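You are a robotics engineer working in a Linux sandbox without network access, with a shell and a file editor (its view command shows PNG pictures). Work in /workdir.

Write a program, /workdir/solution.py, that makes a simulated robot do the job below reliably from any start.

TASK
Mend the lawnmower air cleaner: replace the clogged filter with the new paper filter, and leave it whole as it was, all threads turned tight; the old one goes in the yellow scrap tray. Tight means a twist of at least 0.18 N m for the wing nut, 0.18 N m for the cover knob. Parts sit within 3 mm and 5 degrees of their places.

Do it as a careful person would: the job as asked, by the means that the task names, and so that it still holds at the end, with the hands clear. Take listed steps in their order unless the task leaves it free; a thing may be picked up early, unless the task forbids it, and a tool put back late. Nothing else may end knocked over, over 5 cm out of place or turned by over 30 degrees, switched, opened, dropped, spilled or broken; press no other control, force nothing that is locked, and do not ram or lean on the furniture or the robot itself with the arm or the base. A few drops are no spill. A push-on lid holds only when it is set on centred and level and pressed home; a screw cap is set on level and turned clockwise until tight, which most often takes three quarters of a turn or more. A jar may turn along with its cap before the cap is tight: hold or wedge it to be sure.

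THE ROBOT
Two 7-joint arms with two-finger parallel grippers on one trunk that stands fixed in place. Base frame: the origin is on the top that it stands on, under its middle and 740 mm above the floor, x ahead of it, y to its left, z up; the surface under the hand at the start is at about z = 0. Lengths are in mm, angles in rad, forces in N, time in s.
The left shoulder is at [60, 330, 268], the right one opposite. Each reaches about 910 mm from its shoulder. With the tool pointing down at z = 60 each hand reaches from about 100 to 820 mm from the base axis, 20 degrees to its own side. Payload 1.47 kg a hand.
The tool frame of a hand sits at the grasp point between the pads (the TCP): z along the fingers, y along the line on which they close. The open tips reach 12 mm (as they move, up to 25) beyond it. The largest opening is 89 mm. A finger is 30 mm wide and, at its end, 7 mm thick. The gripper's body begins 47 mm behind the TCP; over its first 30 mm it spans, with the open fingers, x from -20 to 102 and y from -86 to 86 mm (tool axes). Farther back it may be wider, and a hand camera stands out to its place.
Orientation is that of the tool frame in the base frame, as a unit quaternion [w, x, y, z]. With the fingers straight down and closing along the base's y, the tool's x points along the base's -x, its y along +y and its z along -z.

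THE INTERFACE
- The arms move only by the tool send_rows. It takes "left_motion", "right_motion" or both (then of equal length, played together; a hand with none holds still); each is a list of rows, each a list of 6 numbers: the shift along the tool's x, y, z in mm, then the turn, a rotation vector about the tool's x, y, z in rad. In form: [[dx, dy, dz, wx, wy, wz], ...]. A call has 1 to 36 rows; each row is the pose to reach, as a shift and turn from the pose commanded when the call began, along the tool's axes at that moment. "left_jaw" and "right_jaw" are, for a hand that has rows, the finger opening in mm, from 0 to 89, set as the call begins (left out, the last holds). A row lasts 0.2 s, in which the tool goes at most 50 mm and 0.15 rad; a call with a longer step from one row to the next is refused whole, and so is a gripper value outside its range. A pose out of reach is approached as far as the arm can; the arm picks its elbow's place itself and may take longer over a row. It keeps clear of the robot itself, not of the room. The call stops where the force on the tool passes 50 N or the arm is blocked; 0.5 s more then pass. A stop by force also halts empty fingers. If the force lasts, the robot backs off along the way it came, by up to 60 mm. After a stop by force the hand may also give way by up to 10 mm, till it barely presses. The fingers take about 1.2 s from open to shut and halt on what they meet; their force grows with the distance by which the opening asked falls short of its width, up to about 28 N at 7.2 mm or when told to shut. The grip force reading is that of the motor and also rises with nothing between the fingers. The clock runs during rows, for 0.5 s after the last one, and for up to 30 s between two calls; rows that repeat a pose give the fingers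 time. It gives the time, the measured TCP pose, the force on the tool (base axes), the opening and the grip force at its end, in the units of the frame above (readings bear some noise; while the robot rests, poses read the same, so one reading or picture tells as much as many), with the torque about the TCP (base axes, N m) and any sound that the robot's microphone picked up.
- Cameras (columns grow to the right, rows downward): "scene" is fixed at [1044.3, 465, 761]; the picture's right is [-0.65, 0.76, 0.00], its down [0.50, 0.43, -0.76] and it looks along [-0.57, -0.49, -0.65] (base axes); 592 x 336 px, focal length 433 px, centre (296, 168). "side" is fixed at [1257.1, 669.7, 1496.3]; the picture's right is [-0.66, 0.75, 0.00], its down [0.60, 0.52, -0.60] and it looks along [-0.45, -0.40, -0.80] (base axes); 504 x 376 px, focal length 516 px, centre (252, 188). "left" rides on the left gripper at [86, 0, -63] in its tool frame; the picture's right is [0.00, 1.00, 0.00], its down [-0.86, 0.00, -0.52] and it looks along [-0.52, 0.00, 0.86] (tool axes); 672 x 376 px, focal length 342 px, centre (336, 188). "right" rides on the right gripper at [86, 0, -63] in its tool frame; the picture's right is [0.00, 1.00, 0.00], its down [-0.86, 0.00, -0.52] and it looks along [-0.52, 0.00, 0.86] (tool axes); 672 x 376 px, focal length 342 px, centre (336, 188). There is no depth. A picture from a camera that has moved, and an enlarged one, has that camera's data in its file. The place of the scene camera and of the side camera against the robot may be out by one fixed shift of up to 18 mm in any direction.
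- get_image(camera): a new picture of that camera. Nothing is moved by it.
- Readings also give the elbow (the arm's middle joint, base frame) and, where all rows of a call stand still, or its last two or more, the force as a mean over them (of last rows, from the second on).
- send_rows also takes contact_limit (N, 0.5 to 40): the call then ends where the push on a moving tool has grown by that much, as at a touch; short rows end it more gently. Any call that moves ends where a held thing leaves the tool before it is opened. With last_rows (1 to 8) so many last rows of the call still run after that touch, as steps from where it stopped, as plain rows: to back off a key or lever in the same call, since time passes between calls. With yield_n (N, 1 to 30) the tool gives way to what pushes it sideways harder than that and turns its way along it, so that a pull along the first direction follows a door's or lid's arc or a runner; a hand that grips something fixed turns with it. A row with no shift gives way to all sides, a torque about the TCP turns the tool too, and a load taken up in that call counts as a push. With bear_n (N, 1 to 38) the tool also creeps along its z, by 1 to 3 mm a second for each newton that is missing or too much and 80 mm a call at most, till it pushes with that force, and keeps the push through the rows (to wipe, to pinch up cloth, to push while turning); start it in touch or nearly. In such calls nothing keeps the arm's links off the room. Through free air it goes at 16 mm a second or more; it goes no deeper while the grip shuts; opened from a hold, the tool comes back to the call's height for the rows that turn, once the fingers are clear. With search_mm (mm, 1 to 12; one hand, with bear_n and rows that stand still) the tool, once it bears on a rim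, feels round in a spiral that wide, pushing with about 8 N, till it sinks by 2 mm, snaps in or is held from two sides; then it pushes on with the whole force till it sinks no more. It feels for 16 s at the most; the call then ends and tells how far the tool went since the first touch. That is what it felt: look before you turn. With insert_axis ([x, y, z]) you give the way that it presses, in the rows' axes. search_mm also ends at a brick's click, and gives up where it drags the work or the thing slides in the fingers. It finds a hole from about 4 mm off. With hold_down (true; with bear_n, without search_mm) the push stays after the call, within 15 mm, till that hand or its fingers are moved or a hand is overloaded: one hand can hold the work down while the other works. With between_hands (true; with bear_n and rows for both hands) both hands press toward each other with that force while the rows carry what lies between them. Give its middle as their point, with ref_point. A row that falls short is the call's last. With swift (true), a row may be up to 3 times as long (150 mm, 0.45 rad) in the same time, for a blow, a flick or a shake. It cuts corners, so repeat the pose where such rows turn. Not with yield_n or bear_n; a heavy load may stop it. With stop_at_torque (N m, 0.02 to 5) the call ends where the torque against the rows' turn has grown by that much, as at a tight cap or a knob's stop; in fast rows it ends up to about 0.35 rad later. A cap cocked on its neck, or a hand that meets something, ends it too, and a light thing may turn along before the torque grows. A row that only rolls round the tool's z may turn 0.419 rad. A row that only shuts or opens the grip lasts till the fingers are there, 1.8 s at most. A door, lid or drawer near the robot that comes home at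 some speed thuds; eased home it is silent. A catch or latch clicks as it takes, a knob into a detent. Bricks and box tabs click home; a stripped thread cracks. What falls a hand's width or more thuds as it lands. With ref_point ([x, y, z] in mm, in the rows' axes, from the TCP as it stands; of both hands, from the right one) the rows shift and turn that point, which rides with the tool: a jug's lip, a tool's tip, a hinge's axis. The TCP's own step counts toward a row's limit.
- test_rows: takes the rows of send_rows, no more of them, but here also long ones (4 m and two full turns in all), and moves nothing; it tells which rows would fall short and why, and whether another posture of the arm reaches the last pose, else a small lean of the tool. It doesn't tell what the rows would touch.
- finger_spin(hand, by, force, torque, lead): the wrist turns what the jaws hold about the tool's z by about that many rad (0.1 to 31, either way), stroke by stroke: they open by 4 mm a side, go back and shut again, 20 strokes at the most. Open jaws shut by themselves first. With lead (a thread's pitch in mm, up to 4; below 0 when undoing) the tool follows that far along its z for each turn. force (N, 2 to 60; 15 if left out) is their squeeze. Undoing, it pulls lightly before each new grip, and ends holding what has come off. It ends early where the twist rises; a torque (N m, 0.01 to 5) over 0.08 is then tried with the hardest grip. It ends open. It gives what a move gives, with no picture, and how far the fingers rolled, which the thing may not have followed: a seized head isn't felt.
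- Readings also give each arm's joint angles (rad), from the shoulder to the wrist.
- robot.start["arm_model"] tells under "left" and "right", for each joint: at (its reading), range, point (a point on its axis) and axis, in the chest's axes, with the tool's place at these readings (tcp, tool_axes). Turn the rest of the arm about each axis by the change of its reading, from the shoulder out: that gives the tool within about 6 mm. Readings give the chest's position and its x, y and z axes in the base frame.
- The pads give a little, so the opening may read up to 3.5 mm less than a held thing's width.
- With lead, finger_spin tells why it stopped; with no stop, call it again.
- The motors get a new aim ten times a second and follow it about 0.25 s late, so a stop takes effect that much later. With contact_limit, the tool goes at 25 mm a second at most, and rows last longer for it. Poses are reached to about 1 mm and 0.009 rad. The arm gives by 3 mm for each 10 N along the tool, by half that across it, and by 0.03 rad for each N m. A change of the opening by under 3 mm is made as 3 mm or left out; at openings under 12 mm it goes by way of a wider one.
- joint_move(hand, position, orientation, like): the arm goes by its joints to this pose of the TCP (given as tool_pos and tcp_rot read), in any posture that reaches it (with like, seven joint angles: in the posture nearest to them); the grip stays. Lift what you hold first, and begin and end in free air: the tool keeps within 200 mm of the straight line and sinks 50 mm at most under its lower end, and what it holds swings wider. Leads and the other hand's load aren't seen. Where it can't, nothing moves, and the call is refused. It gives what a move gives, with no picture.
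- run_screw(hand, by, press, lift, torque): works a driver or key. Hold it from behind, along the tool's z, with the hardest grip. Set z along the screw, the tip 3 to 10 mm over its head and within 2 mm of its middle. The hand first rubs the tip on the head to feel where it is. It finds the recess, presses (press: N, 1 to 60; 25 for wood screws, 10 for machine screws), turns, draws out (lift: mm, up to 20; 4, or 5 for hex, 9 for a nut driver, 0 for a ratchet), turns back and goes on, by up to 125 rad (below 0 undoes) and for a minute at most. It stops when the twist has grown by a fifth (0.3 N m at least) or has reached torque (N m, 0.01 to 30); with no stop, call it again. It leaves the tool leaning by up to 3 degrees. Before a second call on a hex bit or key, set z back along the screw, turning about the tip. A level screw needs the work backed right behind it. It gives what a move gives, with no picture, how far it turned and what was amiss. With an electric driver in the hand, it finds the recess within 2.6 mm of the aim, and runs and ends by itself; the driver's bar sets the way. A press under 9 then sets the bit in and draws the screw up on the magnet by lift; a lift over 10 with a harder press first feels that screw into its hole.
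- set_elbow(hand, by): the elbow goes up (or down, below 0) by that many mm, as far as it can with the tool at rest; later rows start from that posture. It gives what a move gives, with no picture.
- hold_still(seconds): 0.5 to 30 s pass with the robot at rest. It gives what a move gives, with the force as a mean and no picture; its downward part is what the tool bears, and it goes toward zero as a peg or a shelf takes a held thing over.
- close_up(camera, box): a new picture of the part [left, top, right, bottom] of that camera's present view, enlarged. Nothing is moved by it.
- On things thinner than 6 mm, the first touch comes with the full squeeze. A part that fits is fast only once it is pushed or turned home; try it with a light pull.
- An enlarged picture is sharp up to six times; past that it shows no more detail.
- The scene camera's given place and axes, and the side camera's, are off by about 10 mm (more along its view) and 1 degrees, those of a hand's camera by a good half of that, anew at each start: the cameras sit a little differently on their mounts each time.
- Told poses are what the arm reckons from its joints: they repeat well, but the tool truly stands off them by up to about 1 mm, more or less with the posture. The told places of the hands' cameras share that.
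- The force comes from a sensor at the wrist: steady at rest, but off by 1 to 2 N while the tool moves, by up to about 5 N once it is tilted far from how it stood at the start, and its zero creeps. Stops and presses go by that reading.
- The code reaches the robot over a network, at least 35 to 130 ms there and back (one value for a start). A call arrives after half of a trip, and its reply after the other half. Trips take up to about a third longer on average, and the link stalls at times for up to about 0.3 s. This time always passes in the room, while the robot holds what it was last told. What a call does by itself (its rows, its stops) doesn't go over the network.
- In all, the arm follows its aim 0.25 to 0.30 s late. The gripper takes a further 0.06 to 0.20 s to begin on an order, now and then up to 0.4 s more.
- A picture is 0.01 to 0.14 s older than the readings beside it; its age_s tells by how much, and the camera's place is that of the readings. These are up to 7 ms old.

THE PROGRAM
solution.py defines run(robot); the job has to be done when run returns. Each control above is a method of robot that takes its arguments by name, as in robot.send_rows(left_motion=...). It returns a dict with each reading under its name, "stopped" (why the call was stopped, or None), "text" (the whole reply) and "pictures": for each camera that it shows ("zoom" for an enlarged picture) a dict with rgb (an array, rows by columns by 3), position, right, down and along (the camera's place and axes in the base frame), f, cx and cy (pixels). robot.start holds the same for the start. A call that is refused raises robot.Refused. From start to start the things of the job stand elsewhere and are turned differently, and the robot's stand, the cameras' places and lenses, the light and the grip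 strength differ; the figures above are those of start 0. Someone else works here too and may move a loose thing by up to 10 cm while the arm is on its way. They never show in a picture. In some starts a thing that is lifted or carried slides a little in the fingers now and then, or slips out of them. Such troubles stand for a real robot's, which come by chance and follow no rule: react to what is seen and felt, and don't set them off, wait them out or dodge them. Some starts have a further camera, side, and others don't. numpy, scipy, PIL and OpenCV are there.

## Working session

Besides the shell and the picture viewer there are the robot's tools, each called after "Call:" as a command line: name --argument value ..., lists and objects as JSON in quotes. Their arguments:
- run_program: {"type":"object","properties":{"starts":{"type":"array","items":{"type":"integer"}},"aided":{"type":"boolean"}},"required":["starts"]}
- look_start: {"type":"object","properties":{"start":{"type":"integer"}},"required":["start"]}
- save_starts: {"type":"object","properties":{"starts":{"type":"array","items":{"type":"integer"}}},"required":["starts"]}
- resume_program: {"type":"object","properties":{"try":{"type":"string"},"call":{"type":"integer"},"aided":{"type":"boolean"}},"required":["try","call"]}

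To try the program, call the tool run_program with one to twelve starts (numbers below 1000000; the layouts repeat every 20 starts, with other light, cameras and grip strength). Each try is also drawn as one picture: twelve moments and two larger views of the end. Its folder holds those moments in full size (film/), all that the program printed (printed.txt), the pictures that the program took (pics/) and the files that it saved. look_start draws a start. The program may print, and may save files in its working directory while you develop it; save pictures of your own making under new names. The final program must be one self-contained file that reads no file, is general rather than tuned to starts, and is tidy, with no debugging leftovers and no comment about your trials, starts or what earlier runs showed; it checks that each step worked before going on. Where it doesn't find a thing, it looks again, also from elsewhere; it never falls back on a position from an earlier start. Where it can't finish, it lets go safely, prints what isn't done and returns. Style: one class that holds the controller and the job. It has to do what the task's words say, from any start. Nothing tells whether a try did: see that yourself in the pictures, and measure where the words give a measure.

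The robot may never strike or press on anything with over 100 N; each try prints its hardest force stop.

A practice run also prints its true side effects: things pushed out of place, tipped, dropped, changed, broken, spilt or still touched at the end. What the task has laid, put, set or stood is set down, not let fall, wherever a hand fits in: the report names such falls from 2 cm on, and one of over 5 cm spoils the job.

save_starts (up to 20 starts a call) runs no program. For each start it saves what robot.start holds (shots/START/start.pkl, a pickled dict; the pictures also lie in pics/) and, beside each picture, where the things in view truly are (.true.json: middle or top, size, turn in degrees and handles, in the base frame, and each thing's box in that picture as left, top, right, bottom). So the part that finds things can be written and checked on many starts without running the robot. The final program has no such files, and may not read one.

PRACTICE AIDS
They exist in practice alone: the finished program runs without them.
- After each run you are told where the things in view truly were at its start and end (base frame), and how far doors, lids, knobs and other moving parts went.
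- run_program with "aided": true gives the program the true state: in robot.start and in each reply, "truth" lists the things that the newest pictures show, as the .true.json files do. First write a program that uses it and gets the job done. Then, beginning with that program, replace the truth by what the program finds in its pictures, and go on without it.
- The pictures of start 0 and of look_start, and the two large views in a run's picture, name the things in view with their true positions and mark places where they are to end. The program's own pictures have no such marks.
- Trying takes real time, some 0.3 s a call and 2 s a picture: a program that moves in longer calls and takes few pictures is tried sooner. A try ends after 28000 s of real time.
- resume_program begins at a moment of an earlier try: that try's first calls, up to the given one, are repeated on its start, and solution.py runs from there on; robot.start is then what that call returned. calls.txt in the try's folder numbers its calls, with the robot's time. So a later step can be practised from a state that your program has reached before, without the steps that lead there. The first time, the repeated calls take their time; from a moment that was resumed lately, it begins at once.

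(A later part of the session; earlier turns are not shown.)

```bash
            shifts = block((-0.1, 0, 0.1), (-0.1, 0, 0.1), [0]) * SIZES[name]
            headings = np.arange(6) * PI / 6 if name == "nut" else [0]
            rounds = [[[last + [x, y, a, 0, 0] for x, y, _ in shifts for a in headings]]]
        else:
            rounds = []
        rounds.append([seeds for spot in spots[:8] for seeds in self.seeds(name, spot)])
        for groups in rounds:
            matches = sorted((found for seeds in groups for found in self.match([view], name, seeds, 2)), key=lambda found: -found[0])
            results = [(likeness, *self.pinpoint(view, name, pose)) for likeness, pose in matches[:4]]
            self.note(name, results)
            results = [(likeness + 2 * edges, pose) for likeness, edges, pose in results if self.convincing(name, likeness, edges)]
            if results:
                return max(results, key=lambda result: result[0])[1]
        return None

    def note(self, *what):
        pass

    def convincing(self, name, likeness, edges):
        return likeness > (0.1 if name == "nut" else 0.2) and edges > (0.08 if name == "tray" else 0.17)

    def height_on_stud(self, view, name, slack):
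        """(how well, pose) for the likeliest of the heights at which a part can be on the stud."""
        view, stud = self.masked(view, name, "carburettor"), self.places["carburettor"]
        headings = np.arange(12) * PI / 12 if name == "nut" else [0]
        heights = (0, 4, 8) if "pitch" in PARTS[name] else (0, 6, 13, 42)
        return max((self.refine([view], name, np.array([*stud[:2], heading, 0, PARTS[name]["seat"] + height]), slack)
                    for heading in headings for height in heights), key=lambda result: result[0])

    def vantages(self, near, hands):
        """(hand, position, orientation) for looking over the bench, beginning above a place."""
        found = []
        for hand in hands:
            out = near[:2] - self.shoulder[hand][:2]
            spots = [self.shoulder[hand][:2] + out * np.clip(1, 300 / np.linalg.norm(out), 560 / np.linalg.norm(out))]
            spots += [self.shoulder[hand][:2] + r * turn(a)[:2, 0] for r in (330, 560) for a in (-0.9, 0, 0.9)]
            for k, spot in enumerate(sorted(spots, key=lambda spot: np.linalg.norm(spot - near[:2]))):
                for roll in (1.6, -1.6) if k else (1.6, 0, -1.6):
                    p = at(spot, 320)
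                    R = self.axes(hand, p, roll)
                    if self.strain(hand, p[None], R[None], 89)[0] < 3 and self.wall_gap(p) > 130 and abs(p[1]) < 650:
                        found.append((hand, p, R))
        return found

    def find(self, name, avoid=()):
        """Look for a thing from one place after another."""
        last = self.places.get(name, np.array([350.0, 0]))
        for hand, p, R in self.vantages(last, [self.hand] + [HANDS[self.hand == "left"]] * (not self.held)):
            self.use(hand)
            self.hop(p, R, None if self.held else 89)
            pose = self.detect(self.look(), name, avoid)
            if pose is not None:
                self.places[name] = pose
                return
        raise RuntimeError(f"the {name} is nowhere to be seen")

    def view_carburettor(self, roll=0.0):
        """Look at the carburettor from close by, past whatever is held, and note where its stud is."""
        hand = self.hand
        for trial in range(5):
            last = self.places["carburettor"]
            p = at(last, STUD_TOP + 25 + (self.grip[0][2] if self.held else 35))
            R = self.axes(hand, p, roll if trial % 2 == 0 else 1.0 - np.sign(roll))
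            aside = min((-1, 1), key=lambda s: abs(self.radius(hand, p + s * R[:, 1]) - 400))
            self.use(hand)
            self.hop(p - 15 * R[:, 0] + (aside * (PARTS[self.held]["radius"] + 35) * R[:, 1] if self.held else 0), R)
            view = self.look()
            pose = self.detect(view, "carburettor")
            if pose is None:
                if trial % 2:
                    self.find("carburettor")
                continue
            moved = np.linalg.norm((pose - last)[:2])
            self.places["carburettor"] = pose if moved > 1.2 else np.append(0.7 * last[:2] + 0.3 * pose[:2], pose[2:])
            if moved < 15:
                return view
        raise RuntimeError("the carburettor could not be located")

    def survey(self):
        """Find the things, choose the hand that works on the stud, and calibrate the hands' cameras."""
        views = [self.view(self.robot.start["pictures"][hand], hand) for hand in HANDS]
        for x, y, roll in ((270, 250, 1.9), (420, 200, 0.8), (250, 200, -0.8)):
            for self.hand, side in zip(HANDS, (1, -1)):
                p = np.array([x, side * y, 430.0])
                self.travel([p], self.axes(self.hand, p, -side * roll), 89)
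            views += [self.view(self.order("get_image", camera=hand)["pictures"][hand], hand) for hand in HANDS]
            if self.place_all(views):
                break
        for name in ("carburettor", "tray", "new filter"):
            if name not in self.places:
                raise RuntimeError(f"the {name} is nowhere to be seen")

        def awkwardness(hand):
            stud, part, tray = (self.tilt_for(hand, p) for p in (at(self.places["carburettor"], 290), at(self.places["new filter"], 100),
                                                                 self.tray_spot(hand) + 160 * UP))
            return (1000 * (stud != 0) + 300 * (part != 0) + (300 if tray is None else 200 * tray)
                    + 0.3 * abs(self.radius(hand, self.places["carburettor"]) - 420))

        self.main = min(HANDS, key=awkwardness)
        self.hand = other = HANDS[self.main == "left"]
        self.use(self.main)
        close = self.calibrate()
        self.refine([self.masked(view, "carburettor") for view in views if view["hand"] == other],
                    "carburettor", self.places["carburettor"], 0.001, calibrate=True)
        self.place_all(views, ("leaflet", "tray", "new filter"))
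        self.wood = sum(self.from_above(self.masked(view), "wood", 0, BENCH) for view in views + close)

    def place_all(self, views, names=("leaflet", "carburettor", "tray", "new filter")):
        """Place things roughly from several wide views; returns whether all were seen."""
        for name in names:
            masked = [self.masked(view, name) for view in views]
            seeds = [seed for spot in self.blobs(masked, name)[:6] for seed in self.seeds(name, spot)[0]]
            matches = self.match(masked, name, seeds, 5)
            self.note(name, [(m[0], 0, m[1]) for m in matches[:1]])
            if matches and matches[0][0] > (0.25 if name in PARTS else 0.4):
                self.places[name] = matches[0][1]
        return all(name in self.places for name in names)

    def calibrate(self):
        """View the carburettor from four sides and solve for its stud and the camera's mount together."""
        for _ in range(3):
            views = []
            for roll, z, back, aside in ((1.8, 240, 0, 0), (0.6, 235, 10, 45), (-0.6, 295, 10, -70), (-1.8, 235, 0, -30)):
                p = at(self.places["carburettor"], z)
                R = self.axes(self.hand, p, roll)
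                self.hop(p - back * R[:, 0] + aside * R[:, 1], R)
                views.append(self.look())
            masked = [self.masked(view, "carburettor") for view in views]
            _, pose = self.refine(masked, "carburettor", self.places["carburettor"], calibrate=True)
            checks = [self.refine([view], "carburettor", pose) for view in masked]
            self.note("calibration", [(0, *check) for check in checks])
            if all(edges > 0.15 and np.linalg.norm((own - pose)[:2]) < 1.5 for edges, own in checks):
                self.places["carburettor"] = pose
                return views
            self.mount[self.hand] = np.zeros(6)
            self.place_all(views[-1:], ["carburettor"])
        raise RuntimeError("the camera could not be calibrated")

    # ---- Handling

    def pinch_height(self, name, tilt):
        """Where along its axis a part is pinched by a tool tilted so far against that axis."""
        if abs(tilt) > 2.2:
            return min(12, PARTS[name]["height"] / 2)
        if "filter" in name:
            return PARTS[name]["low"] + PINCH
        return PARTS[name]["low"] + PINCH * np.cos(tilt) + 15 * abs(np.sin(tilt))

    def grasps(self, hand, name, pose, wanted):
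        """(cost, position, orientation, tilt against the part's axis, opening) of ways to grip it, best first."""
        part, found = PARTS[name], []
        ends = [pose, pose + (0, 0, PI, 0, 0)] if "filter" in name and pose[3] else [pose]
        for foot, frame in (self.frame(name, end) for end in ends):
            for tilt in {wanted, *(s * t for s in (-1, 1) for t in (0, 0.3, 0.6, 0.8, 1.0, 1.2, PI / 2, 1.9, 2.6, PI))}:
                pinch = foot + frame[:, 2] * self.pinch_height(name, tilt)
                for spin in (np.arange(4) * PI / 2 if name == "nut" else np.arange(24) * PI / 12):
                    R = frame @ turn(spin) @ DOWN @ turn(0, tilt)
                    if R[2, 2] > -0.5 or (name == "nut" and not pose[3] and abs(np.sin(spin)) < 0.5):
                        continue
                    p = pinch - PINCH * R[:, 2]
                    p = p + R[:, 2] * max(0, pose[4] + 2 - (p + 24 * R[:, 2])[2] + 14 * abs(R[2, 0])) / R[2, 2]
                    found.append((p, R, tilt))
        P, R, tilts = map(np.array, zip(*found))
        opening = 89 if name == "cover" and pose[3] > 2.2 else part["opening"]
        cost = self.strain(hand, P, R, opening, name) + 4 * (tilts != wanted)
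        cost += 6 * np.clip(np.maximum(tilts - 1.2, -0.6 - tilts), 0, 0.6) + 50 * (name == "cover") * (abs(tilts) > 2.2) * (pose[3] < 2.2)
        if name in self.released:
            cost -= 0.3 * (np.einsum("nij,ij->n", R, self.released[name]) > 2.98)
        return [(cost[i], P[i], R[i], tilts[i], opening) for i in np.argsort(cost)]

    def first_in_reach(self, options, back):
        for option in options[:12]:
            if option[0] < 60 and self.reaches(option[1], option[2], back):
                return option
            self.missed.append(option[1:3])
        raise RuntimeError("no way of reaching in was found")

    def shut(self, name, foot, tilt=0.0, upright=True):
        width, part = self.jaws(0), PARTS[name]
        if not (abs(width - part["width"]) < 3 if upright else 3 < width < 2 * part["radius"] + 4):
            raise RuntimeError(f"the grip missed the {name}")
        p, R = self.tool(self.hand)
        self.held, self.grip, self.width = name, (R.T @ (foot - p) * (1, 0, 1), tilt), width

    def pick(self, name, wanted=0.0):
        """Pick up a part that is not screwed on, looking once more just before the hand goes in."""
        hand, avoid, doubts = self.hand, [], []
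        for _ in range(8):
            if name in self.stack:
                self.view_carburettor()
                pose = np.array([*self.places["carburettor"][:3], 0, PARTS[name]["seat"]])
            else:
                pose = self.places[name]
            back = 75 if name in self.fallen else 45
            _, p, R, tilt, opening = self.first_in_reach(self.grasps(hand, name, pose, wanted), back)
            self.hop(p - back * R[:, 2], R, opening)
            now = pose if name in self.stack else self.locate(name)
            if now is None:
                self.missed.append((p, R))
                avoid += [doubt for doubt in doubts if np.linalg.norm(doubt - pose[:2]) < 25]
                doubts.append(pose[:2])
                self.find(name, avoid)
                if self.hand != hand:
                    return
                continue
            self.released[name] = R
            period = PI if name == "nut" and not now[3] or "filter" in name else 2 * PI
            turned = 0 if self.round(name, now) else abs(wrap((now - pose)[2] * 2 * PI / period)) * period / (2 * PI)
            if np.linalg.norm((now - pose)[[0, 1, 4]]) < 4 and turned < 0.12 and now[3] == pose[3]:
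                break
        else:
            raise RuntimeError(f"the {name} did not stay in one place")
        p = p + at(now - pose, 0)
        self.travel([p - back * R[:, 2]])
        self.missed.append((p, R))
        if self.slide(p, 6):
            raise RuntimeError(f"the fingers touched something on the way to the {name}")
        self.shut(name, p + R @ (PINCH * UP) - R @ turn(0, -tilt) @ DOWN @ UP * self.pinch_height(name, tilt) if pose[3]
                  else self.frame(name, now)[0], tilt, name not in self.fallen)
        self.lift(now[4] > 60)

    def locate(self, name):
        """Look for a loose part from where the hand is, and note its pose."""
        view, pose = self.look(), None
        if name in self.fallen and np.linalg.norm((self.places[name] - self.places["carburettor"])[:2]) < 45:
            edges, pose = self.height_on_stud(view, name, 3)
            pose = pose if edges > 0.22 else None
        pose = self.detect(view, name) if pose is None else pose
        if pose is not None:
            self.places[name] = pose
        return pose

    def lift(self, off_stud):
        """Draw the gripped part up: gently until it is known to be free, and straight until it is off the stud."""
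        name, p = self.held, self.aim[self.hand][0]
        if self.slide(p + 10 * UP, 8):
            raise RuntimeError(f"the {name} is stuck")
        self.stack = [part for part in self.stack if part != name]
        self.places.pop(name, None)
        self.missed = []
        if off_stud:
            self.travel([at(p, max(p[2] + 10, STUD_TOP + 16 + np.linalg.norm(self.grip[0])))], step=13)

    def set_down(self, spots):
        """Stand the held part on the best of these (cost, place) pairs; lay it there if the grip allows no better."""
        name, part, (foot, tilt) = self.held, PARTS[self.held], self.grip
        hull = foot + lathe((part["radius"], 0), (part["radius"], part["height"])) @ (DOWN @ turn(0, tilt))
        found = []
        for extra, spot in spots:
            for lean in {np.clip(tilt, -0.9, 1.3), *(np.arange(-0.8, 1.3, 0.2) if abs(tilt) > 0.5 else [])}:
                tip = abs(tilt - lean)
                rocks = min(tip, abs(tip - PI / 2))
                for heading in np.arange(24) * PI / 12 if rocks < 0.4 else []:
                    R = turn(heading) @ DOWN @ turn(0, lean)
                    points = hull @ R.T
                    found.append((spot - at(points.mean(axis=0), points[:, 2].min()), R, extra + 8 * rocks + 10 * (tip > 0.4), spot))
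        P, R, extra, places = map(np.array, zip(*found))
        opening = min(89, max(part["opening"], self.width + 14))
        cost = self.strain(self.hand, P, R, opening, name) + extra
        options = [(cost[i], P[i], R[i], places[i]) for i in np.argsort(cost)]
        _, p, R, spot = self.first_in_reach(options, 20) if tilt else options[0]
        self.hop(p + 20 * UP, R)
        if not self.slide(p - 12 * UP, 3) or self.aim[self.hand][0][2] > p[2] + 12:
            self.wood[np.linalg.norm(BENCH - spot[:2], axis=2) < 30] = -1
            raise RuntimeError(f"the {name} found no footing")
        self.jaws(opening)
        self.held, self.released[name] = None, R
        self.places[name] = np.array([*spot[:2], np.arctan2(R[1, 1], R[0, 1]), 0, spot[2]])
        self.fallen.discard(name)
        if abs(tilt) > 0.65:
            self.fallen.add(name)
        self.travel([self.aim[self.hand][0] - 75 * R[:, 2]], step=25)
        pose = self.locate(name)
        if pose is not None and not pose[3]:
            self.fallen.discard(name)

    def unscrew(self, name):
        """Turn a threaded part off stroke by stroke, trying after each whether it lifts."""
        part, hand = PARTS[name], self.hand
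        view = self.view_carburettor()
        stud, start, end = self.places["carburettor"], 2.3, -2.3
        if name == "nut":
            edges, pose = self.height_on_stud(view, name, 1)
            self.note("nut on stud", [(0, edges, pose)])
            if edges < 0.17:
                raise RuntimeError("the nut's wings could not be made out")
            start, end = wrap(2 * (self.azimuth(hand, stud) - pose[2] - PI / 2 - 0.8)) / 2 + 0.8, -PI / 2
        reach = part["low"] + 2 * PINCH
        z = part["seat"] + reach
        self.travel([at(stud, STUD_TOP + 40)], self.axes(hand, at(stud, z), start), part["opening"])
        unloaded = self.state[hand + "_wrist_force"][2]
        if self.slide(at(stud, z), 6):
            raise RuntimeError(f"the fingers touched something on the way to the {name}")
        for stroke in range(30):
            self.shut(name, at(stud, z - reach))
            z += part["pitch"] * (start - end) / (2 * PI)
            poses = self.twist(z, end, 0.38 if stroke else 0.2)
            stop = self.play(poses + [(poses[-1][0] + 2 * UP, poses[-1][1])] * 3)
            if stop:
                raise RuntimeError(stop)
            if self.state[hand + "_mean force"][2] - unloaded > -1.8 and not self.slide(at(stud, z + 9), 5):
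                return self.lift(True)
            start, self.held = -end, None
            self.play([(at(stud, z), self.aim[hand][1])] * 3 + self.twist(z, start), part["opening"])
        raise RuntimeError(f"the {name} does not come off its thread")

    def put_on_stud(self, roll):
        """Lower the held part over the stud, feeling for the hole if it stops early."""
        name, part, hand = self.held, PARTS[self.held], self.hand
        self.view_carburettor(roll)
        if abs(self.state[hand + "_gripper_width"] - part["width"]) > 3:
            raise RuntimeError(f"the {name} has shifted in the fingers")
        R = self.axes(hand, at(self.places["carburettor"], 0), roll)
        seated = at(self.places["carburettor"], part["seat"] + part["rest"]) - R @ self.grip[0]
        above = at(seated, STUD_TOP + 9 + self.grip[0][2])
        self.travel([at(above, self.aim[hand][0][2]), above], R)
        for _ in range(3):
            self.slide(seated - 7 * UP, 4)
            if self.aim[hand][0][2] < seated[2] + 2.5:
                break
            self.play([self.aim[hand]] * 2, bear_n=6, search_mm=5)
            self.aim[hand] = self.tool(hand)
            if self.aim[hand][0][2] < seated[2] + 6.5:
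                break
        self.note("rests", self.aim[hand][0] - seated)
        if not -4 < self.aim[hand][0][2] - seated[2] < 6.5:
            raise RuntimeError(f"the {name} did not go down onto its seat")
        self.stack.append(name)

    def screw(self):
        """Start the held part on its thread, run it down stroke by stroke and tighten it."""
        part, hand = PARTS[self.held], self.hand
        winged = self.held == "nut"
        end, home = PI / 2 if winged else 2.2, part["seat"] + part["low"] + 2 * PINCH
        unloaded = self.state[hand + "_ft_torque"][2]
        self.play(self.twist(self.aim[hand][0][2], end, 0.3), bear_n=4)
        if not self.slide(self.aim[hand][0] + 5 * UP, 5):
            raise RuntimeError(f"the {self.stack.pop()} did not catch its thread")
        z = home + 5.5 * part["pitch"]
        for _ in range(30):
            roll = self.roll(hand, *self.aim[hand])
            start = roll - PI * np.floor((roll + 2.4) / PI) if winged else -end
            self.play([self.aim[hand]] * 3 + self.twist(z, start), part["opening"])
            if abs(self.jaws(0) - part["width"]) > 3:
                raise RuntimeError(f"the grip missed the {self.held}")
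            z = max(z - part["pitch"] * (end - start) / (2 * PI), home)
            if self.play(self.twist(z, end, 0.3), stop_at_torque=0.13):
                for _ in range(20):
                    roll = self.roll(hand, *self.aim[hand])
                    if roll > 2.6:
                        break
                    self.play(self.twist(z, roll + 0.05))
                    if self.state[hand + "_ft_torque"][2] - unloaded > TIGHT:
                        return self.note("tight", self.state[hand + "_ft_torque"][2])
        raise RuntimeError(f"the {self.held} does not get tight")

    def recover(self):
        """After a mishap: set down what is still held, or else let go and back away."""
        name, hand = self.held, self.hand
        if name and name not in self.stack and self.jaws(0) > 3:
            p = self.aim[hand][0]
            self.width = self.state[hand + "_gripper_width"]
            if np.linalg.norm((p - at(self.places["carburettor"], 0))[:2]) < 30:
                self.lift(True)
            return self.set_down(self.free_spots(name, {hand, self.main}))
        self.held = None
        self.jaws(min(89, self.state[hand + "_gripper_width"] + 16))
        p, R = self.aim[hand]
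        if name and name not in self.stack:
            self.places[name] = np.array([*p[:2], 0, 0, 0])
            self.fallen.add(name)
            self.released.pop(name, None)
            self.order("hold_still", seconds=4)
        if p[2] < 240:
            self.slide(p - 60 * R[:, 2], 10)
        if name and name not in self.stack and self.locate(name) is None:
            self.find(name)

    # ---- The job

    def fetch(self, name, hand, tilt=0.0):
        """Get a part upright into this hand with this tilt, by way of the bench and the other hand if need be."""
        for _ in range(6):
            if name in self.stack:
                self.use(self.main)
            else:
                self.use(min(HANDS, key=lambda h: self.grasps(h, name, self.places[name], tilt)[0][0] + 6 * (h != hand) + (h != self.hand)))
            if name in self.stack and "pitch" in PARTS[name]:
                self.unscrew(name)
            else:
                self.pick(name, tilt if self.hand == hand else 0.0)
            if self.held:
                if self.hand == hand and self.grip[1] == tilt and name not in self.fallen:
                    return
                self.set_down(self.free_spots(name, {hand, self.hand}))
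        raise RuntimeError(f"the {name} could not be taken properly")

    def remove(self, name):
        if name in self.stack or name in self.fallen:
            self.fetch(name, self.main)
            self.set_down(self.free_spots(name, [self.main]))

    def tray_spot(self, hand):
        """The tray's middle, or a little beyond it if that is too near the hand's own shoulder."""
        tray = self.places["tray"][:2]
        out = tray - self.shoulder[hand][:2]
        return at(tray + out * np.clip(208 / np.linalg.norm(out) - 1, 0, 0.14), 4)

    def scrap(self, name):
        tilts = {hand: self.tilt_for(hand, self.tray_spot(hand) + 160 * UP) for hand in (self.main, HANDS[self.main == "left"])}
        hand = next((hand for hand in tilts if tilts[hand] is not None), None)
        if hand is None:
            raise RuntimeError("the tray is out of reach")
        self.fetch(name, hand, tilts[hand])
        p = self.tray_spot(hand) + 140 * UP
        self.hop(p, self.axes(hand, p, 0.0, turn(self.azimuth(hand, p), -tilts[hand]) @ -UP))
        tray = self.detect(self.look(), "tray")
        if tray is None:
            self.find("tray")
        else:
            self.places["tray"] = tray
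        self.set_down([(0, self.tray_spot(hand))])
        tray, pose = self.places["tray"], self.places[name]
        if (abs((pose - tray)[:2] @ turn(tray[2])[:2, :2]) > (50, 30)).any():
            raise RuntimeError(f"the {name} is not in the tray")

    def fit(self, name):
        part = PARTS[name]
        if name in self.stack:
            self.remove(name)
        self.fetch(name, self.main)
        self.put_on_stud(-2.2 if "pitch" in part else 0.0)
        if "pitch" in part:
            self.screw()
        self.jaws(part["opening"])
        self.held = None
        self.travel([at(self.aim[self.hand][0], STUD_TOP + 60)])
        edges, pose = self.height_on_stud(self.view_carburettor(self.roll(self.hand, *self.aim[self.hand]).clip(-2, 2)), name, 0.7)
        self.note("seat", [(0, edges, pose)])
        if edges < 0.12 or pose[4] > part["seat"]:
            raise RuntimeError(f"the {name} is not seen on its seat")

    def attempt(self, step, *arguments):
        for trial in range(6):
            try:
                if trial:
                    self.recover()
                return step(*arguments)
            except (RuntimeError, self.robot.Refused) as error:
                trouble = str(error)
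                print(f"Trouble: {trouble}.")
        raise RuntimeError(trouble)

    def run(self):
        steps = [("find the things", self.survey)]
        steps += [(f"take off the {name}", self.remove, name) for name in ("knob", "cover", "nut")]
        steps += [("put the old filter in the tray", self.scrap, "old filter")]
        steps += [(f"fit the {name}", self.fit, name) for name in ("new filter", "nut", "cover", "knob")]
        try:
            while steps:
                self.attempt(*steps[0][1:])
                steps.pop(0)
            print("The new filter is fitted, both threads are tight and the old filter is in the tray.")
        except RuntimeError:
            print("Not done: " + ", ".join(step[0] for step in steps) + ".")
        try:
            if self.held:
                self.recover()
            if "carburettor" in self.places:
                self.stow()
        except (RuntimeError, self.robot.Refused) as error:
            print(f"The hand could not be put away: {error}.")


def run(robot):
    Job(robot).run()
E
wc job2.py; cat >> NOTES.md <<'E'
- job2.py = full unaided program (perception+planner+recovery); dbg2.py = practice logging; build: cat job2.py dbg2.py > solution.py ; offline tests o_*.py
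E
```

```text
 1081  7746 61139 job2.py
```

```bash
cd /workdir && ls && wc -l job2.py dbg1.py && sed -n 1,330p job2.py
```

```text
base_exp.py
cal_016_start0.pkl
cal_017_start0.pkl
cal_017_start11.pkl
cal_017_start13.pkl
cal_017_start14.pkl
cal_017_start15.pkl
cal_017_start17.pkl
cal_017_start4.pkl
cal_017_start6.pkl
cal_017_start8.pkl
cal_017_start9.pkl
dbg0.py
dbg1.py
ds.py
e1.py
e10.py
e2.py
e3.py
e4.py
e5.py
e6.py
e7.py
e8.py
e9.py
job0.py
job1.py
job2.py
m_left0.png
m_left1.png
m_right0.png
m_right1.png
m_scene0.png
m_scene1.png
mont.py
mounts.pkl
ortho.py
pics
runs
see.py
shots
solution.py
start0
survey.py
t_bun.py
t_cal.py
t_col.py
t_loc.py
t_mast.py
t_ov.py
t_sur.py
v.png
v1.png
x1.py
x2.py
x3.py
 1081 job2.py
   85 dbg1.py
 1166 total
"""Replace the filter of a lawnmower air cleaner.

Lengths are in mm and angles in rad. A thing's pose is (x, y, heading, tip, floor): where its middle
is, how it is turned, how far its axis is tipped from upright, and the height that it rests on.
A hand's roll is its turn about the tool's axis, counted from "camera pointing away from the shoulder".
"""
import cv2
import numpy as np
from scipy.optimize import minimize
from scipy.spatial.transform import Rotation

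PI = np.pi
UP = np.array([0.0, 0.0, 1.0])
DOWN = np.diag([1.0, -1.0, -1.0])
HANDS = ("left", "right")


def wrap(angle):
    return (angle + PI) % (2 * PI) - PI


def turn(heading, tip=0.0):
    """Rotation by tip about y, then by heading about z."""
    c, s, ct, st = np.cos(heading), np.sin(heading), np.cos(tip), np.sin(tip)
    return np.array([[c * ct, -s, c * st], [s * ct, c, s * st], [-st, 0, ct]])


def at(xy, z):
    return np.array([xy[0], xy[1], z], float)


def lathe(*rings):
    """Points on a solid of revolution, from (radius, height) pairs."""
    a = np.linspace(0, 2 * PI, 32, endpoint=False)
    return np.concatenate([np.column_stack([r * np.cos(a), r * np.sin(a), 0 * a + z]) for r, z in rings])


def block(xs, ys, zs):
    return np.array([(x, y, z) for x in xs for y in ys for z in zs], float)


# seat: height of its foot on the carburettor; low: how near its foot the fingertips go;
# rest: how high over the seat it stops when merely put on the stud; pitch: of its thread.
PARTS = {
    "old filter": dict(radius=28, height=52, seat=78, low=33, width=56, opening=74, rest=0),
    "new filter": dict(radius=28, height=52, seat=78, low=29, width=56, opening=78, rest=0),
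    "nut": dict(radius=17, height=14, seat=130, low=2.3, width=15.6, opening=46, rest=7.5, pitch=1.25),
    "cover": dict(radius=38.5, height=82, seat=72, low=64, width=47.6, opening=68, rest=0),
    "knob": dict(radius=17, height=19, seat=154, low=2.5, width=33.5, opening=48, rest=4.6, pitch=1.0),
}
STUD_TOP = 168
PINCH = 12  # from the TCP to where the pads pinch, and again from there to the fingertips
TIGHT = 0.36  # N m, twice the least that is asked
WALL = 140  # from the leaflet's middle to the wall that it stands against

# What things look like: a colour, and convex pieces with how much of that colour each shows.
FILTER = [(1, lathe((28, 0), (28, 5))), (0, lathe((27, 5), (27, 46.2))), (1, lathe((28, 46.2), (28, 52))),
          (1, lathe((28, 52))), (0, lathe((4.4, 52.1))), (0, lathe((4.4, -0.1)))]
SHAPES = {
    "old filter": ("red", FILTER),
    "new filter": ("red", FILTER),
    "nut": ("grey", [(0.6, lathe((8.1, 0), (8.1, 6.7))), (1, lathe((8.1, 6.7))), (0.3, lathe((4.2, 6.8))),
                     *[(value, block((-1.7, 1.7), (7 * s, 16.4 * s), zs))
                       for s in (-1, 1) for value, zs in ((0.6, (3, 12)), (1, (11.5, 12.6)))]]),
    "cover": ("red", [(1, lathe((38.1, 0), (38.1, 59), (35.3, 62.8))), (1, lathe((35.3, 62.8))),
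                      (1, lathe((24.1, 62.8), (24.1, 80), (23.1, 82))), (1, lathe((23.1, 82))),
                      (0, lathe((3.4, 82.1))), (0, lathe((35.5, -0.1)))]),
    "knob": ("black", [(1, lathe((16.6, 0), (16.6, 16.7))), (1, lathe((16.6, 16.7), (3, 19)))]),
    "carburettor": ("green", [(1, block((-95, 95), (-69.5, 69.5), (0, 9.6))), (0, lathe((41, 70), (41, 76)))]),
    "stud": ("grey", [(0.6, lathe((r, low), (r, high)))
                      for r, low, high in ((4, 0, 48), (4, 52, 60), (2.5, 60, 76), (2.5, 76, 90))]),
    "tray": ("yellow", [(1, np.vstack([block((-70, 70), (-50, 50), [0]), block((-75, 75), (-55, 55), [35])]))]),
    "leaflet": ("white", [(1, np.vstack([block(np.linspace(-210, 210, 9), [141 * s - 96], [265 * s])
                                         for s in np.linspace(0, 1, 7)]))]),
}
CORNERS = {name: np.vstack([points for _, points in pieces]) for name, (_, pieces) in SHAPES.items()}
SIZES = {name: np.ptp(points, axis=0).max() for name, points in CORNERS.items()}
MAST = [lathe((50, 0), (50, 90)), block((-115, 68), (-35, 35), (85, 105)), lathe(*[(22, z) for z in range(100, 700, 60)])]
BENCH = np.stack(np.meshgrid(np.arange(-150, 1000, 10.0), np.arange(-800, 800, 10.0), indexing="ij"), axis=-1)


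class Job:
    """The controller and the job. A step that goes wrong raises RuntimeError and is tried again."""

    def __init__(self, robot):
        self.robot = robot
        self.state = dict(robot.start)
        chest = np.array(robot.start["chest position"])
        self.shoulder = {hand: chest + robot.start["arm_model"][hand]["point"][1] for hand in HANDS}
        self.aim = {hand: self.tool(hand) for hand in HANDS}  # the poses last commanded
        self.mount = {hand: np.zeros(6) for hand in HANDS}  # each camera's shift and turn from its told place
        self.main = self.hand = "right"  # the hand that works on the stud, and the hand in use
        self.stack = ["old filter", "nut", "cover", "knob"]  # what is on the stud, from below
        self.places = {}  # poses of the other things
        self.fallen = set()  # parts that may lie in any attitude
        self.held = None
        self.grip = None  # the held part's foot in the tool frame, and the tool's tilt against its axis
        self.released = {}  # the tool's orientation when each part was set down
        self.missed = []  # tool poses from which a part could not be seen, gripped or set down
        self.wood = np.zeros(BENCH.shape[:2])  # evidence that the bench is bare

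    # ---- Arm geometry

    def tool(self, hand):
        w, x, y, z = self.state[hand + "_tcp_rot"]
        return np.array(self.state[hand + "_tool_pos"], float), Rotation.from_quat([x, y, z, w]).as_matrix()

    def azimuth(self, hand, p):
        return np.arctan2(p[..., 1] - self.shoulder[hand][1], p[..., 0] - self.shoulder[hand][0])

    def radius(self, hand, p):
        return np.linalg.norm(p[..., :2] - self.shoulder[hand][:2], axis=-1)

    def axes(self, hand, p, roll, z=-UP):
        x = turn(self.azimuth(hand, p - 200 * z) - roll)[:, 0]
        x = x - x @ z / (1 - z[2]) * (z - UP)
        return np.column_stack([x, np.cross(z, x), z])

    def roll(self, hand, p, R):
        x, z = R[..., 0], R[..., 2]
        level = x + x[..., 2:] / (1 - z[..., 2:]) * z
        return wrap(self.azimuth(hand, p - 200 * z) - np.arctan2(level[..., 1], level[..., 0]))

    def stretch(self, hand, p, z=-UP):
        """Distance from shoulder to wrist, which can be 649 at the most."""
        out = p - 247 * z - self.shoulder[hand]
        along = (out * z).sum(axis=-1)
        return np.hypot(np.sqrt(np.maximum((out ** 2).sum(axis=-1) - along ** 2, 0)) - 76, along)

    def tilt_for(self, hand, p):
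        """The least outward tilt with which the hand reaches p, or None."""
        for tilt in (0, 0.15, 0.3, 0.45, 0.6):
            if self.radius(hand, p) > 200 and self.stretch(hand, p, turn(self.azimuth(hand, p), -tilt) @ -UP) < 630:
                return tilt
        return None

    # ---- Free space

    def wall_gap(self, p):
        if "leaflet" not in self.places:
            return np.full(np.shape(p)[:-1], 1000.0)
        pose = self.places["leaflet"]
        return WALL - (p[..., :2] - pose[:2]) @ turn(pose[2])[:2, 1]

    def columns(self, but=None):
        """Obstacles as upright columns (x, y, radius, bottom, top)."""
        columns = [(0, 0, 48, 0, 90), (30, 0, 42, 85, 105), (-70, 0, 42, 0, 125), (0, 0, 20, 0, 900)]
        for hand in HANDS:
            columns += [(*self.shoulder[hand][:2], *size) for size in ((64, 0, 14), (50, 0, 900), (95, 170, 380))]
        for name, pose in self.places.items():
            if name == "leaflet":
                local = [(u, v, 14, min(265, (v + 100) * 1.9))
                         for u in np.linspace(-200, 200, 17) for v in (-86, -66, -46, -20, 10, 45, 85)]
            elif name == "tray":
                local = [(u, v, 4, 35) for u in np.linspace(-72, 72, 11) for v in np.linspace(-52, 52, 8)
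                         if abs(u) > 70 or abs(v) > 50] + [(u, 0, 50, 4) for u in (-22, 22)]
            elif name == "carburettor":
                local = [(u, v, 25, 10) for u in (-72, -24, 24, 72) for v in (-47, 0, 47)]
                local += [(u, 0, 32, 76) for u in (-60, 60)] + [(0, 0, 42, 76), (0, 0, 8, STUD_TOP)]
                local += [(0, 0, PARTS[n]["radius"], PARTS[n]["seat"] + PARTS[n]["height"]) for n in self.stack if n != but]
            else:
                points = np.vstack(self.solids(name, pose))
                local = [(0, 0, np.linalg.norm(points[:, :2] - pose[:2], axis=1).max(), points[:, 2].max())] * (name != but)
            columns += [(*(pose[:2] + turn(pose[2])[:2, :2] @ (u, v)), r, 0, top) for u, v, r, top in local]
        return np.array(columns, float)

    def balls(self, opening, carried=False):
        """The hand, and what it carries, as balls (x, y, z, radius) in the tool frame."""
        gap, tip = opening / 2, 25 - 13 * (opening / 89) ** 3
        balls = [(0, 0, -125, 45), (0, 0, -185, 48), (0, 0, -247, 60), (86, 0, -66, 20), (55, 0, -85, 18), (-50, 0, -100, 27)]
        for s in (-1, 1):
            balls += [(x, s * (gap + 3), tip - 6, 6) for x in (-9, 0, 9)] + [(x, s * (gap + 6), -3, 9) for x in (-7, 7)]
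            balls += [(0, s * (gap + 11), -24, 16), (0, s * (gap + 21), -55, 20), (0, s * 25, -80, 32)]
        if carried:
            (foot, tilt), r, h = self.grip, PARTS[self.held]["radius"], PARTS[self.held]["height"]
            points = np.vstack([lathe((0.6 * r, z))[::4] for z in (0.3 * r, h - 0.3 * r)] + [[0, 0, 0.3 * r]])
            balls += [(*point, 0.45 * r) for point in foot + points @ (DOWN @ turn(0, tilt))]
        return np.array(balls, float)

    def gaps(self, P, R, balls, columns):
        """For each tool pose and ball: its centre, and its distance from the nearest column."""
        centres = P[:, None] + np.einsum("nij,bj->nbi", R, balls[:, :3])
        x, y, z = centres.astype(np.float32).transpose(2, 0, 1)[..., None]
        cx, cy, r, bottom, top = columns.astype(np.float32).T
        across, above = np.hypot(x - cx, y - cy) - r, np.maximum(z - top, bottom - z)
        gap = np.hypot(np.maximum(across, 0), np.maximum(above, 0)) + np.minimum(np.maximum(across, above), 0)
        return centres, gap.min(axis=2) - balls[:, 3]

    def strain(self, hand, P, R, opening, but=None):
        """A cost for each tool pose: near 0 if it is roomy and easy to reach, over 20 if it won't do."""
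        balls = self.balls(opening)
        centres, gap = self.gaps(P, R, balls, self.columns(but))
        gap = np.minimum(gap, self.wall_gap(centres) + 10 - balls[:, 3])
        gap = np.where(balls[:, 2] < -40, np.minimum(gap, centres[..., 2] - balls[:, 3]) - 5, gap)
        cost = (2 * np.exp(-np.maximum(gap, -40) / 4) + 0.1 * np.exp(-np.maximum(gap, 0) / 30)).sum(axis=1)
        z, roll = R[..., 2], self.roll(hand, P, R)
        lean = np.arccos(np.clip(-z[:, 2], -1, 1))
        cost += lean + 100 * np.maximum(0, abs(roll) - 2.3 + 0.5 * np.minimum(lean, 0.6))
        cost += np.maximum(0, np.maximum(self.stretch(hand, P, z), self.stretch(hand, P - 50 * z, z)) - 632)
        cost += 0.5 * np.maximum(0, 205 - np.minimum(self.radius(hand, P), self.radius(hand, P - 247 * z)))
        for p, S in self.missed:
            cost += 6 * (np.linalg.norm(P - p, axis=1) < 40) * (np.einsum("nij,ij->n", R, S) > 2.9)
        return cost + 0.03 * abs(roll - self.roll(hand, *self.aim[hand]))

    def free_spots(self, name, hands):
        """A few (cost, place) pairs on the bare bench where these hands can set the part down."""
        grid, columns = BENCH.reshape(-1, 2), self.columns(name)
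        room = np.linalg.norm(grid[:, None] - columns[:, :2], axis=2) - columns[:, 2] - 35 * (columns[:, 4] > 70)
        bare = 10 * cv2.distanceTransform((self.wood > 0.2).astype(np.uint8), cv2.DIST_L2, 5).ravel()
        room = np.minimum.reduce([room.min(axis=1), bare + 10, self.wall_gap(grid) - 120]) - PARTS[name]["radius"]
        cost = np.linalg.norm(grid - self.places["carburettor"][:2], axis=1) + 6 * np.maximum(0, 60 - room) + 30 * np.maximum(0, 25 - room)
        cost += 8 * np.maximum(0, 170 - grid[:, 0]) + 3 * np.maximum(0, abs(grid[:, 1]) - 330)
        for hand in hands:
            r = self.radius(hand, grid)
            cost += 5 * np.maximum(0, np.maximum(280 - r, r - 590))
            cost += 5 * np.maximum(0, 260 - self.radius(HANDS[hand == "left"], grid))
        spots = []
        for _ in range(6):
            best = np.argmin(cost)
            spots.append((cost[best] / 150, at(grid[best], 0)))
            cost[np.linalg.norm(grid - grid[best], axis=1) < 70] = np.inf
        return [(cost - spots[0][0], spot) for cost, spot in spots]

    # ---- Moving

    def order(self, control, **arguments):
        reply = getattr(self.robot, control)(**arguments)
        self.state.update(reply)
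        return reply

    def rows(self, poses):
        p0, R0 = self.aim[self.hand]
        rows = [[*(R0.T @ (p - p0)), *Rotation.from_matrix(R0.T @ R).as_rotvec()] for p, R in poses]
        return {self.hand + "_motion": np.round(rows, 5).tolist()}

    def play(self, poses, jaw=None, **limits):
        """Take the hand in use through these poses; returns why it stopped short, or None."""
        steps = []
        for (p, R), (q, S) in zip([self.aim[self.hand]] + poses, poses):
            swing, shift = Rotation.from_matrix(R.T @ S).as_rotvec(), np.linalg.norm(q - p)
            only_rolls = shift < 0.95 and np.linalg.norm(swing[:2]) < 0.03
            n = int(max(shift / 49, np.linalg.norm(swing) / (0.41 if only_rolls else 0.148))) + 1
            steps += [(p + (q - p) * i / n, R @ Rotation.from_rotvec(swing * i / n).as_matrix()) for i in range(1, n + 1)]
        if jaw is not None:
            limits[self.hand + "_jaw"] = float(jaw)
        for i in range(0, len(steps), 36):
            reply = self.order("send_rows", **self.rows(steps[i:i + 36]), **limits)
            p, R = steps[i:i + 36][-1]
            self.aim[self.hand] = at(p, self.tool(self.hand)[0][2]) if "bear_n" in limits else p, R
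            if reply["stopped"] or "out of reach" in reply["text"]:
                self.aim[self.hand] = self.tool(self.hand)
                if "left the tool" in reply["text"]:
                    raise RuntimeError(f"the {self.held} slipped out of the fingers")
                return reply["stopped"] or "a pose was out of reach"
        return None

    def route(self, way, R, step):
        """Poses through the points of a way, turning to R on its longest level leg and keeping within reach."""
        hand = self.hand
        start, R0 = self.aim[hand]
        ends = np.array([[self.roll(hand, start, R0), *R0[:, 2]], [self.roll(hand, way[-1], R), *R[:, 2]]])
        farthest = max(638, self.stretch(hand, start, R0[:, 2]) + 1, self.stretch(hand, way[-1], R[:, 2]) + 1)
        spans = [np.linalg.norm((b - a)[:2]) for a, b in zip([start] + way, way)]
        turning = int(np.argmax(spans)) if max(spans) > 5 else (len(way) - 1) // 2
        t, poses = np.linspace(0, 1, 100), []
        for leg, end in enumerate(way):
            line = start + np.outer(t, end - start)
            attitude = ends[0] + np.outer(np.clip(t + leg - turning, 0, 1), ends[1] - ends[0])
            roll, z = attitude[:, 0], attitude[:, 1:] / np.linalg.norm(attitude[:, 1:], axis=1)[:, None]
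            for centre, keep in ((np.zeros(2), 190), (self.shoulder[hand][:2], 300)):
                out = line[:, :2] - centre
                r = np.linalg.norm(out, axis=1)
                line[:, :2] += out * np.maximum(0, np.minimum(r[0] + t * (r[-1] - r[0]), keep) / r - 1)[:, None]
            for _ in range(3):
                line[:, :2] -= out / r[:, None] * np.maximum(0, self.stretch(hand, line, z) - farthest)[:, None]
            swing = np.hypot(np.diff(np.unwrap(self.azimuth(hand, line - 200 * z)) - roll), np.linalg.norm(np.diff(z, axis=0), axis=1))
            limit = 0.38 if np.linalg.norm(end - start) < 2 and z[:, 2].max() < -0.9998 else 0.135
            rows = np.append(0, np.cumsum(np.maximum(np.linalg.norm(np.diff(line, axis=0), axis=1) / step, swing / limit) + 1e-9))
            n = int(np.ceil(rows[-1]))
            for done in np.append(np.arange(0.5, n), n) / n if n > 1 else [1]:
                v = np.array([np.interp(done * rows[-1], rows, c) for c in np.column_stack([line, roll, z]).T])
                poses.append((v[:3], self.axes(hand, v[:3], v[3], v[4:] / np.linalg.norm(v[4:]))))
            start = end
        return poses

    def travel(self, way, R=None, jaw=None, step=None):
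        hand = self.hand
        poses = self.route(way, self.aim[hand][1] if R is None else R, step or (25 if self.held else 45))
        at_a_time = 8 if self.wall_gap(self.shoulder[hand]) < 330 else len(poses)
        for i in range(0, len(poses), at_a_time):
            self.mind_elbow()
            stop = self.play(poses[i:i + at_a_time], jaw)
            if stop:
                raise RuntimeError(stop)
        (p, R), (q, S) = self.aim[hand], self.tool(hand)
        self.aim[hand] = p + 0.4 * (q - p), Rotation.from_rotvec(0.4 * Rotation.from_matrix(S @ R.T).as_rotvec()).as_matrix() @ R

    def mind_elbow(self):
        """Swing the elbow away from the wall when it has drifted near it."""
        hand, shoulder = self.hand, self.shoulder[self.hand]
        side = turn(self.azimuth(hand, self.aim[hand][0]))[:, 1]
        side = side * np.sign(self.wall_gap(shoulder + side) - self.wall_gap(shoulder))
        for _ in range(3):
            elbow = np.array(self.state[hand + "_elbow"])
            away = (elbow - shoulder) @ side
            if self.wall_gap(elbow) > 290 or away > 120 or (away < 0 and self.wall_gap(elbow) > 220):
                return
            self.order("set_elbow", hand=hand, by=-35 if away > 0 else 60)

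    def way_to(self, p, R, opening):
        """Up, across and down to p, as low as clears everything."""
        start = self.aim[self.hand][0]
        columns = self.columns(self.held)
        balls = self.balls(max(opening, self.state[self.hand + "_gripper_width"]), bool(self.held))
        for z in np.arange(max(start[2], p[2]), 900, 12):
            way = [at(start, z)] * int(z > start[2] + 1) + [at(p, z)] + [p] * int(z > p[2] + 1)
            level = [pose for pose in self.route(way, R, 25) if pose[0][2] > z - 0.5]
            if self.gaps(*map(np.array, zip(*level)), balls, columns[columns[:, 4] < 300])[1].min() > 14:
                return way
        return [p]

    def hop(self, p, R, jaw=None):
        self.travel(self.way_to(p, R, jaw or 0), R, jaw)

    def reaches(self, p, R, back):
        """Whether the arm can hop to `back` mm short of this pose and go in from there."""
        poses = self.route(self.way_to(p - back * R[:, 2], R, 0) + [p], R, 45)
        poses = poses[::-(len(poses) // 36 + 1)][::-1]
        return "fall short" not in self.robot.test_rows(**self.rows(poses))["text"]
```

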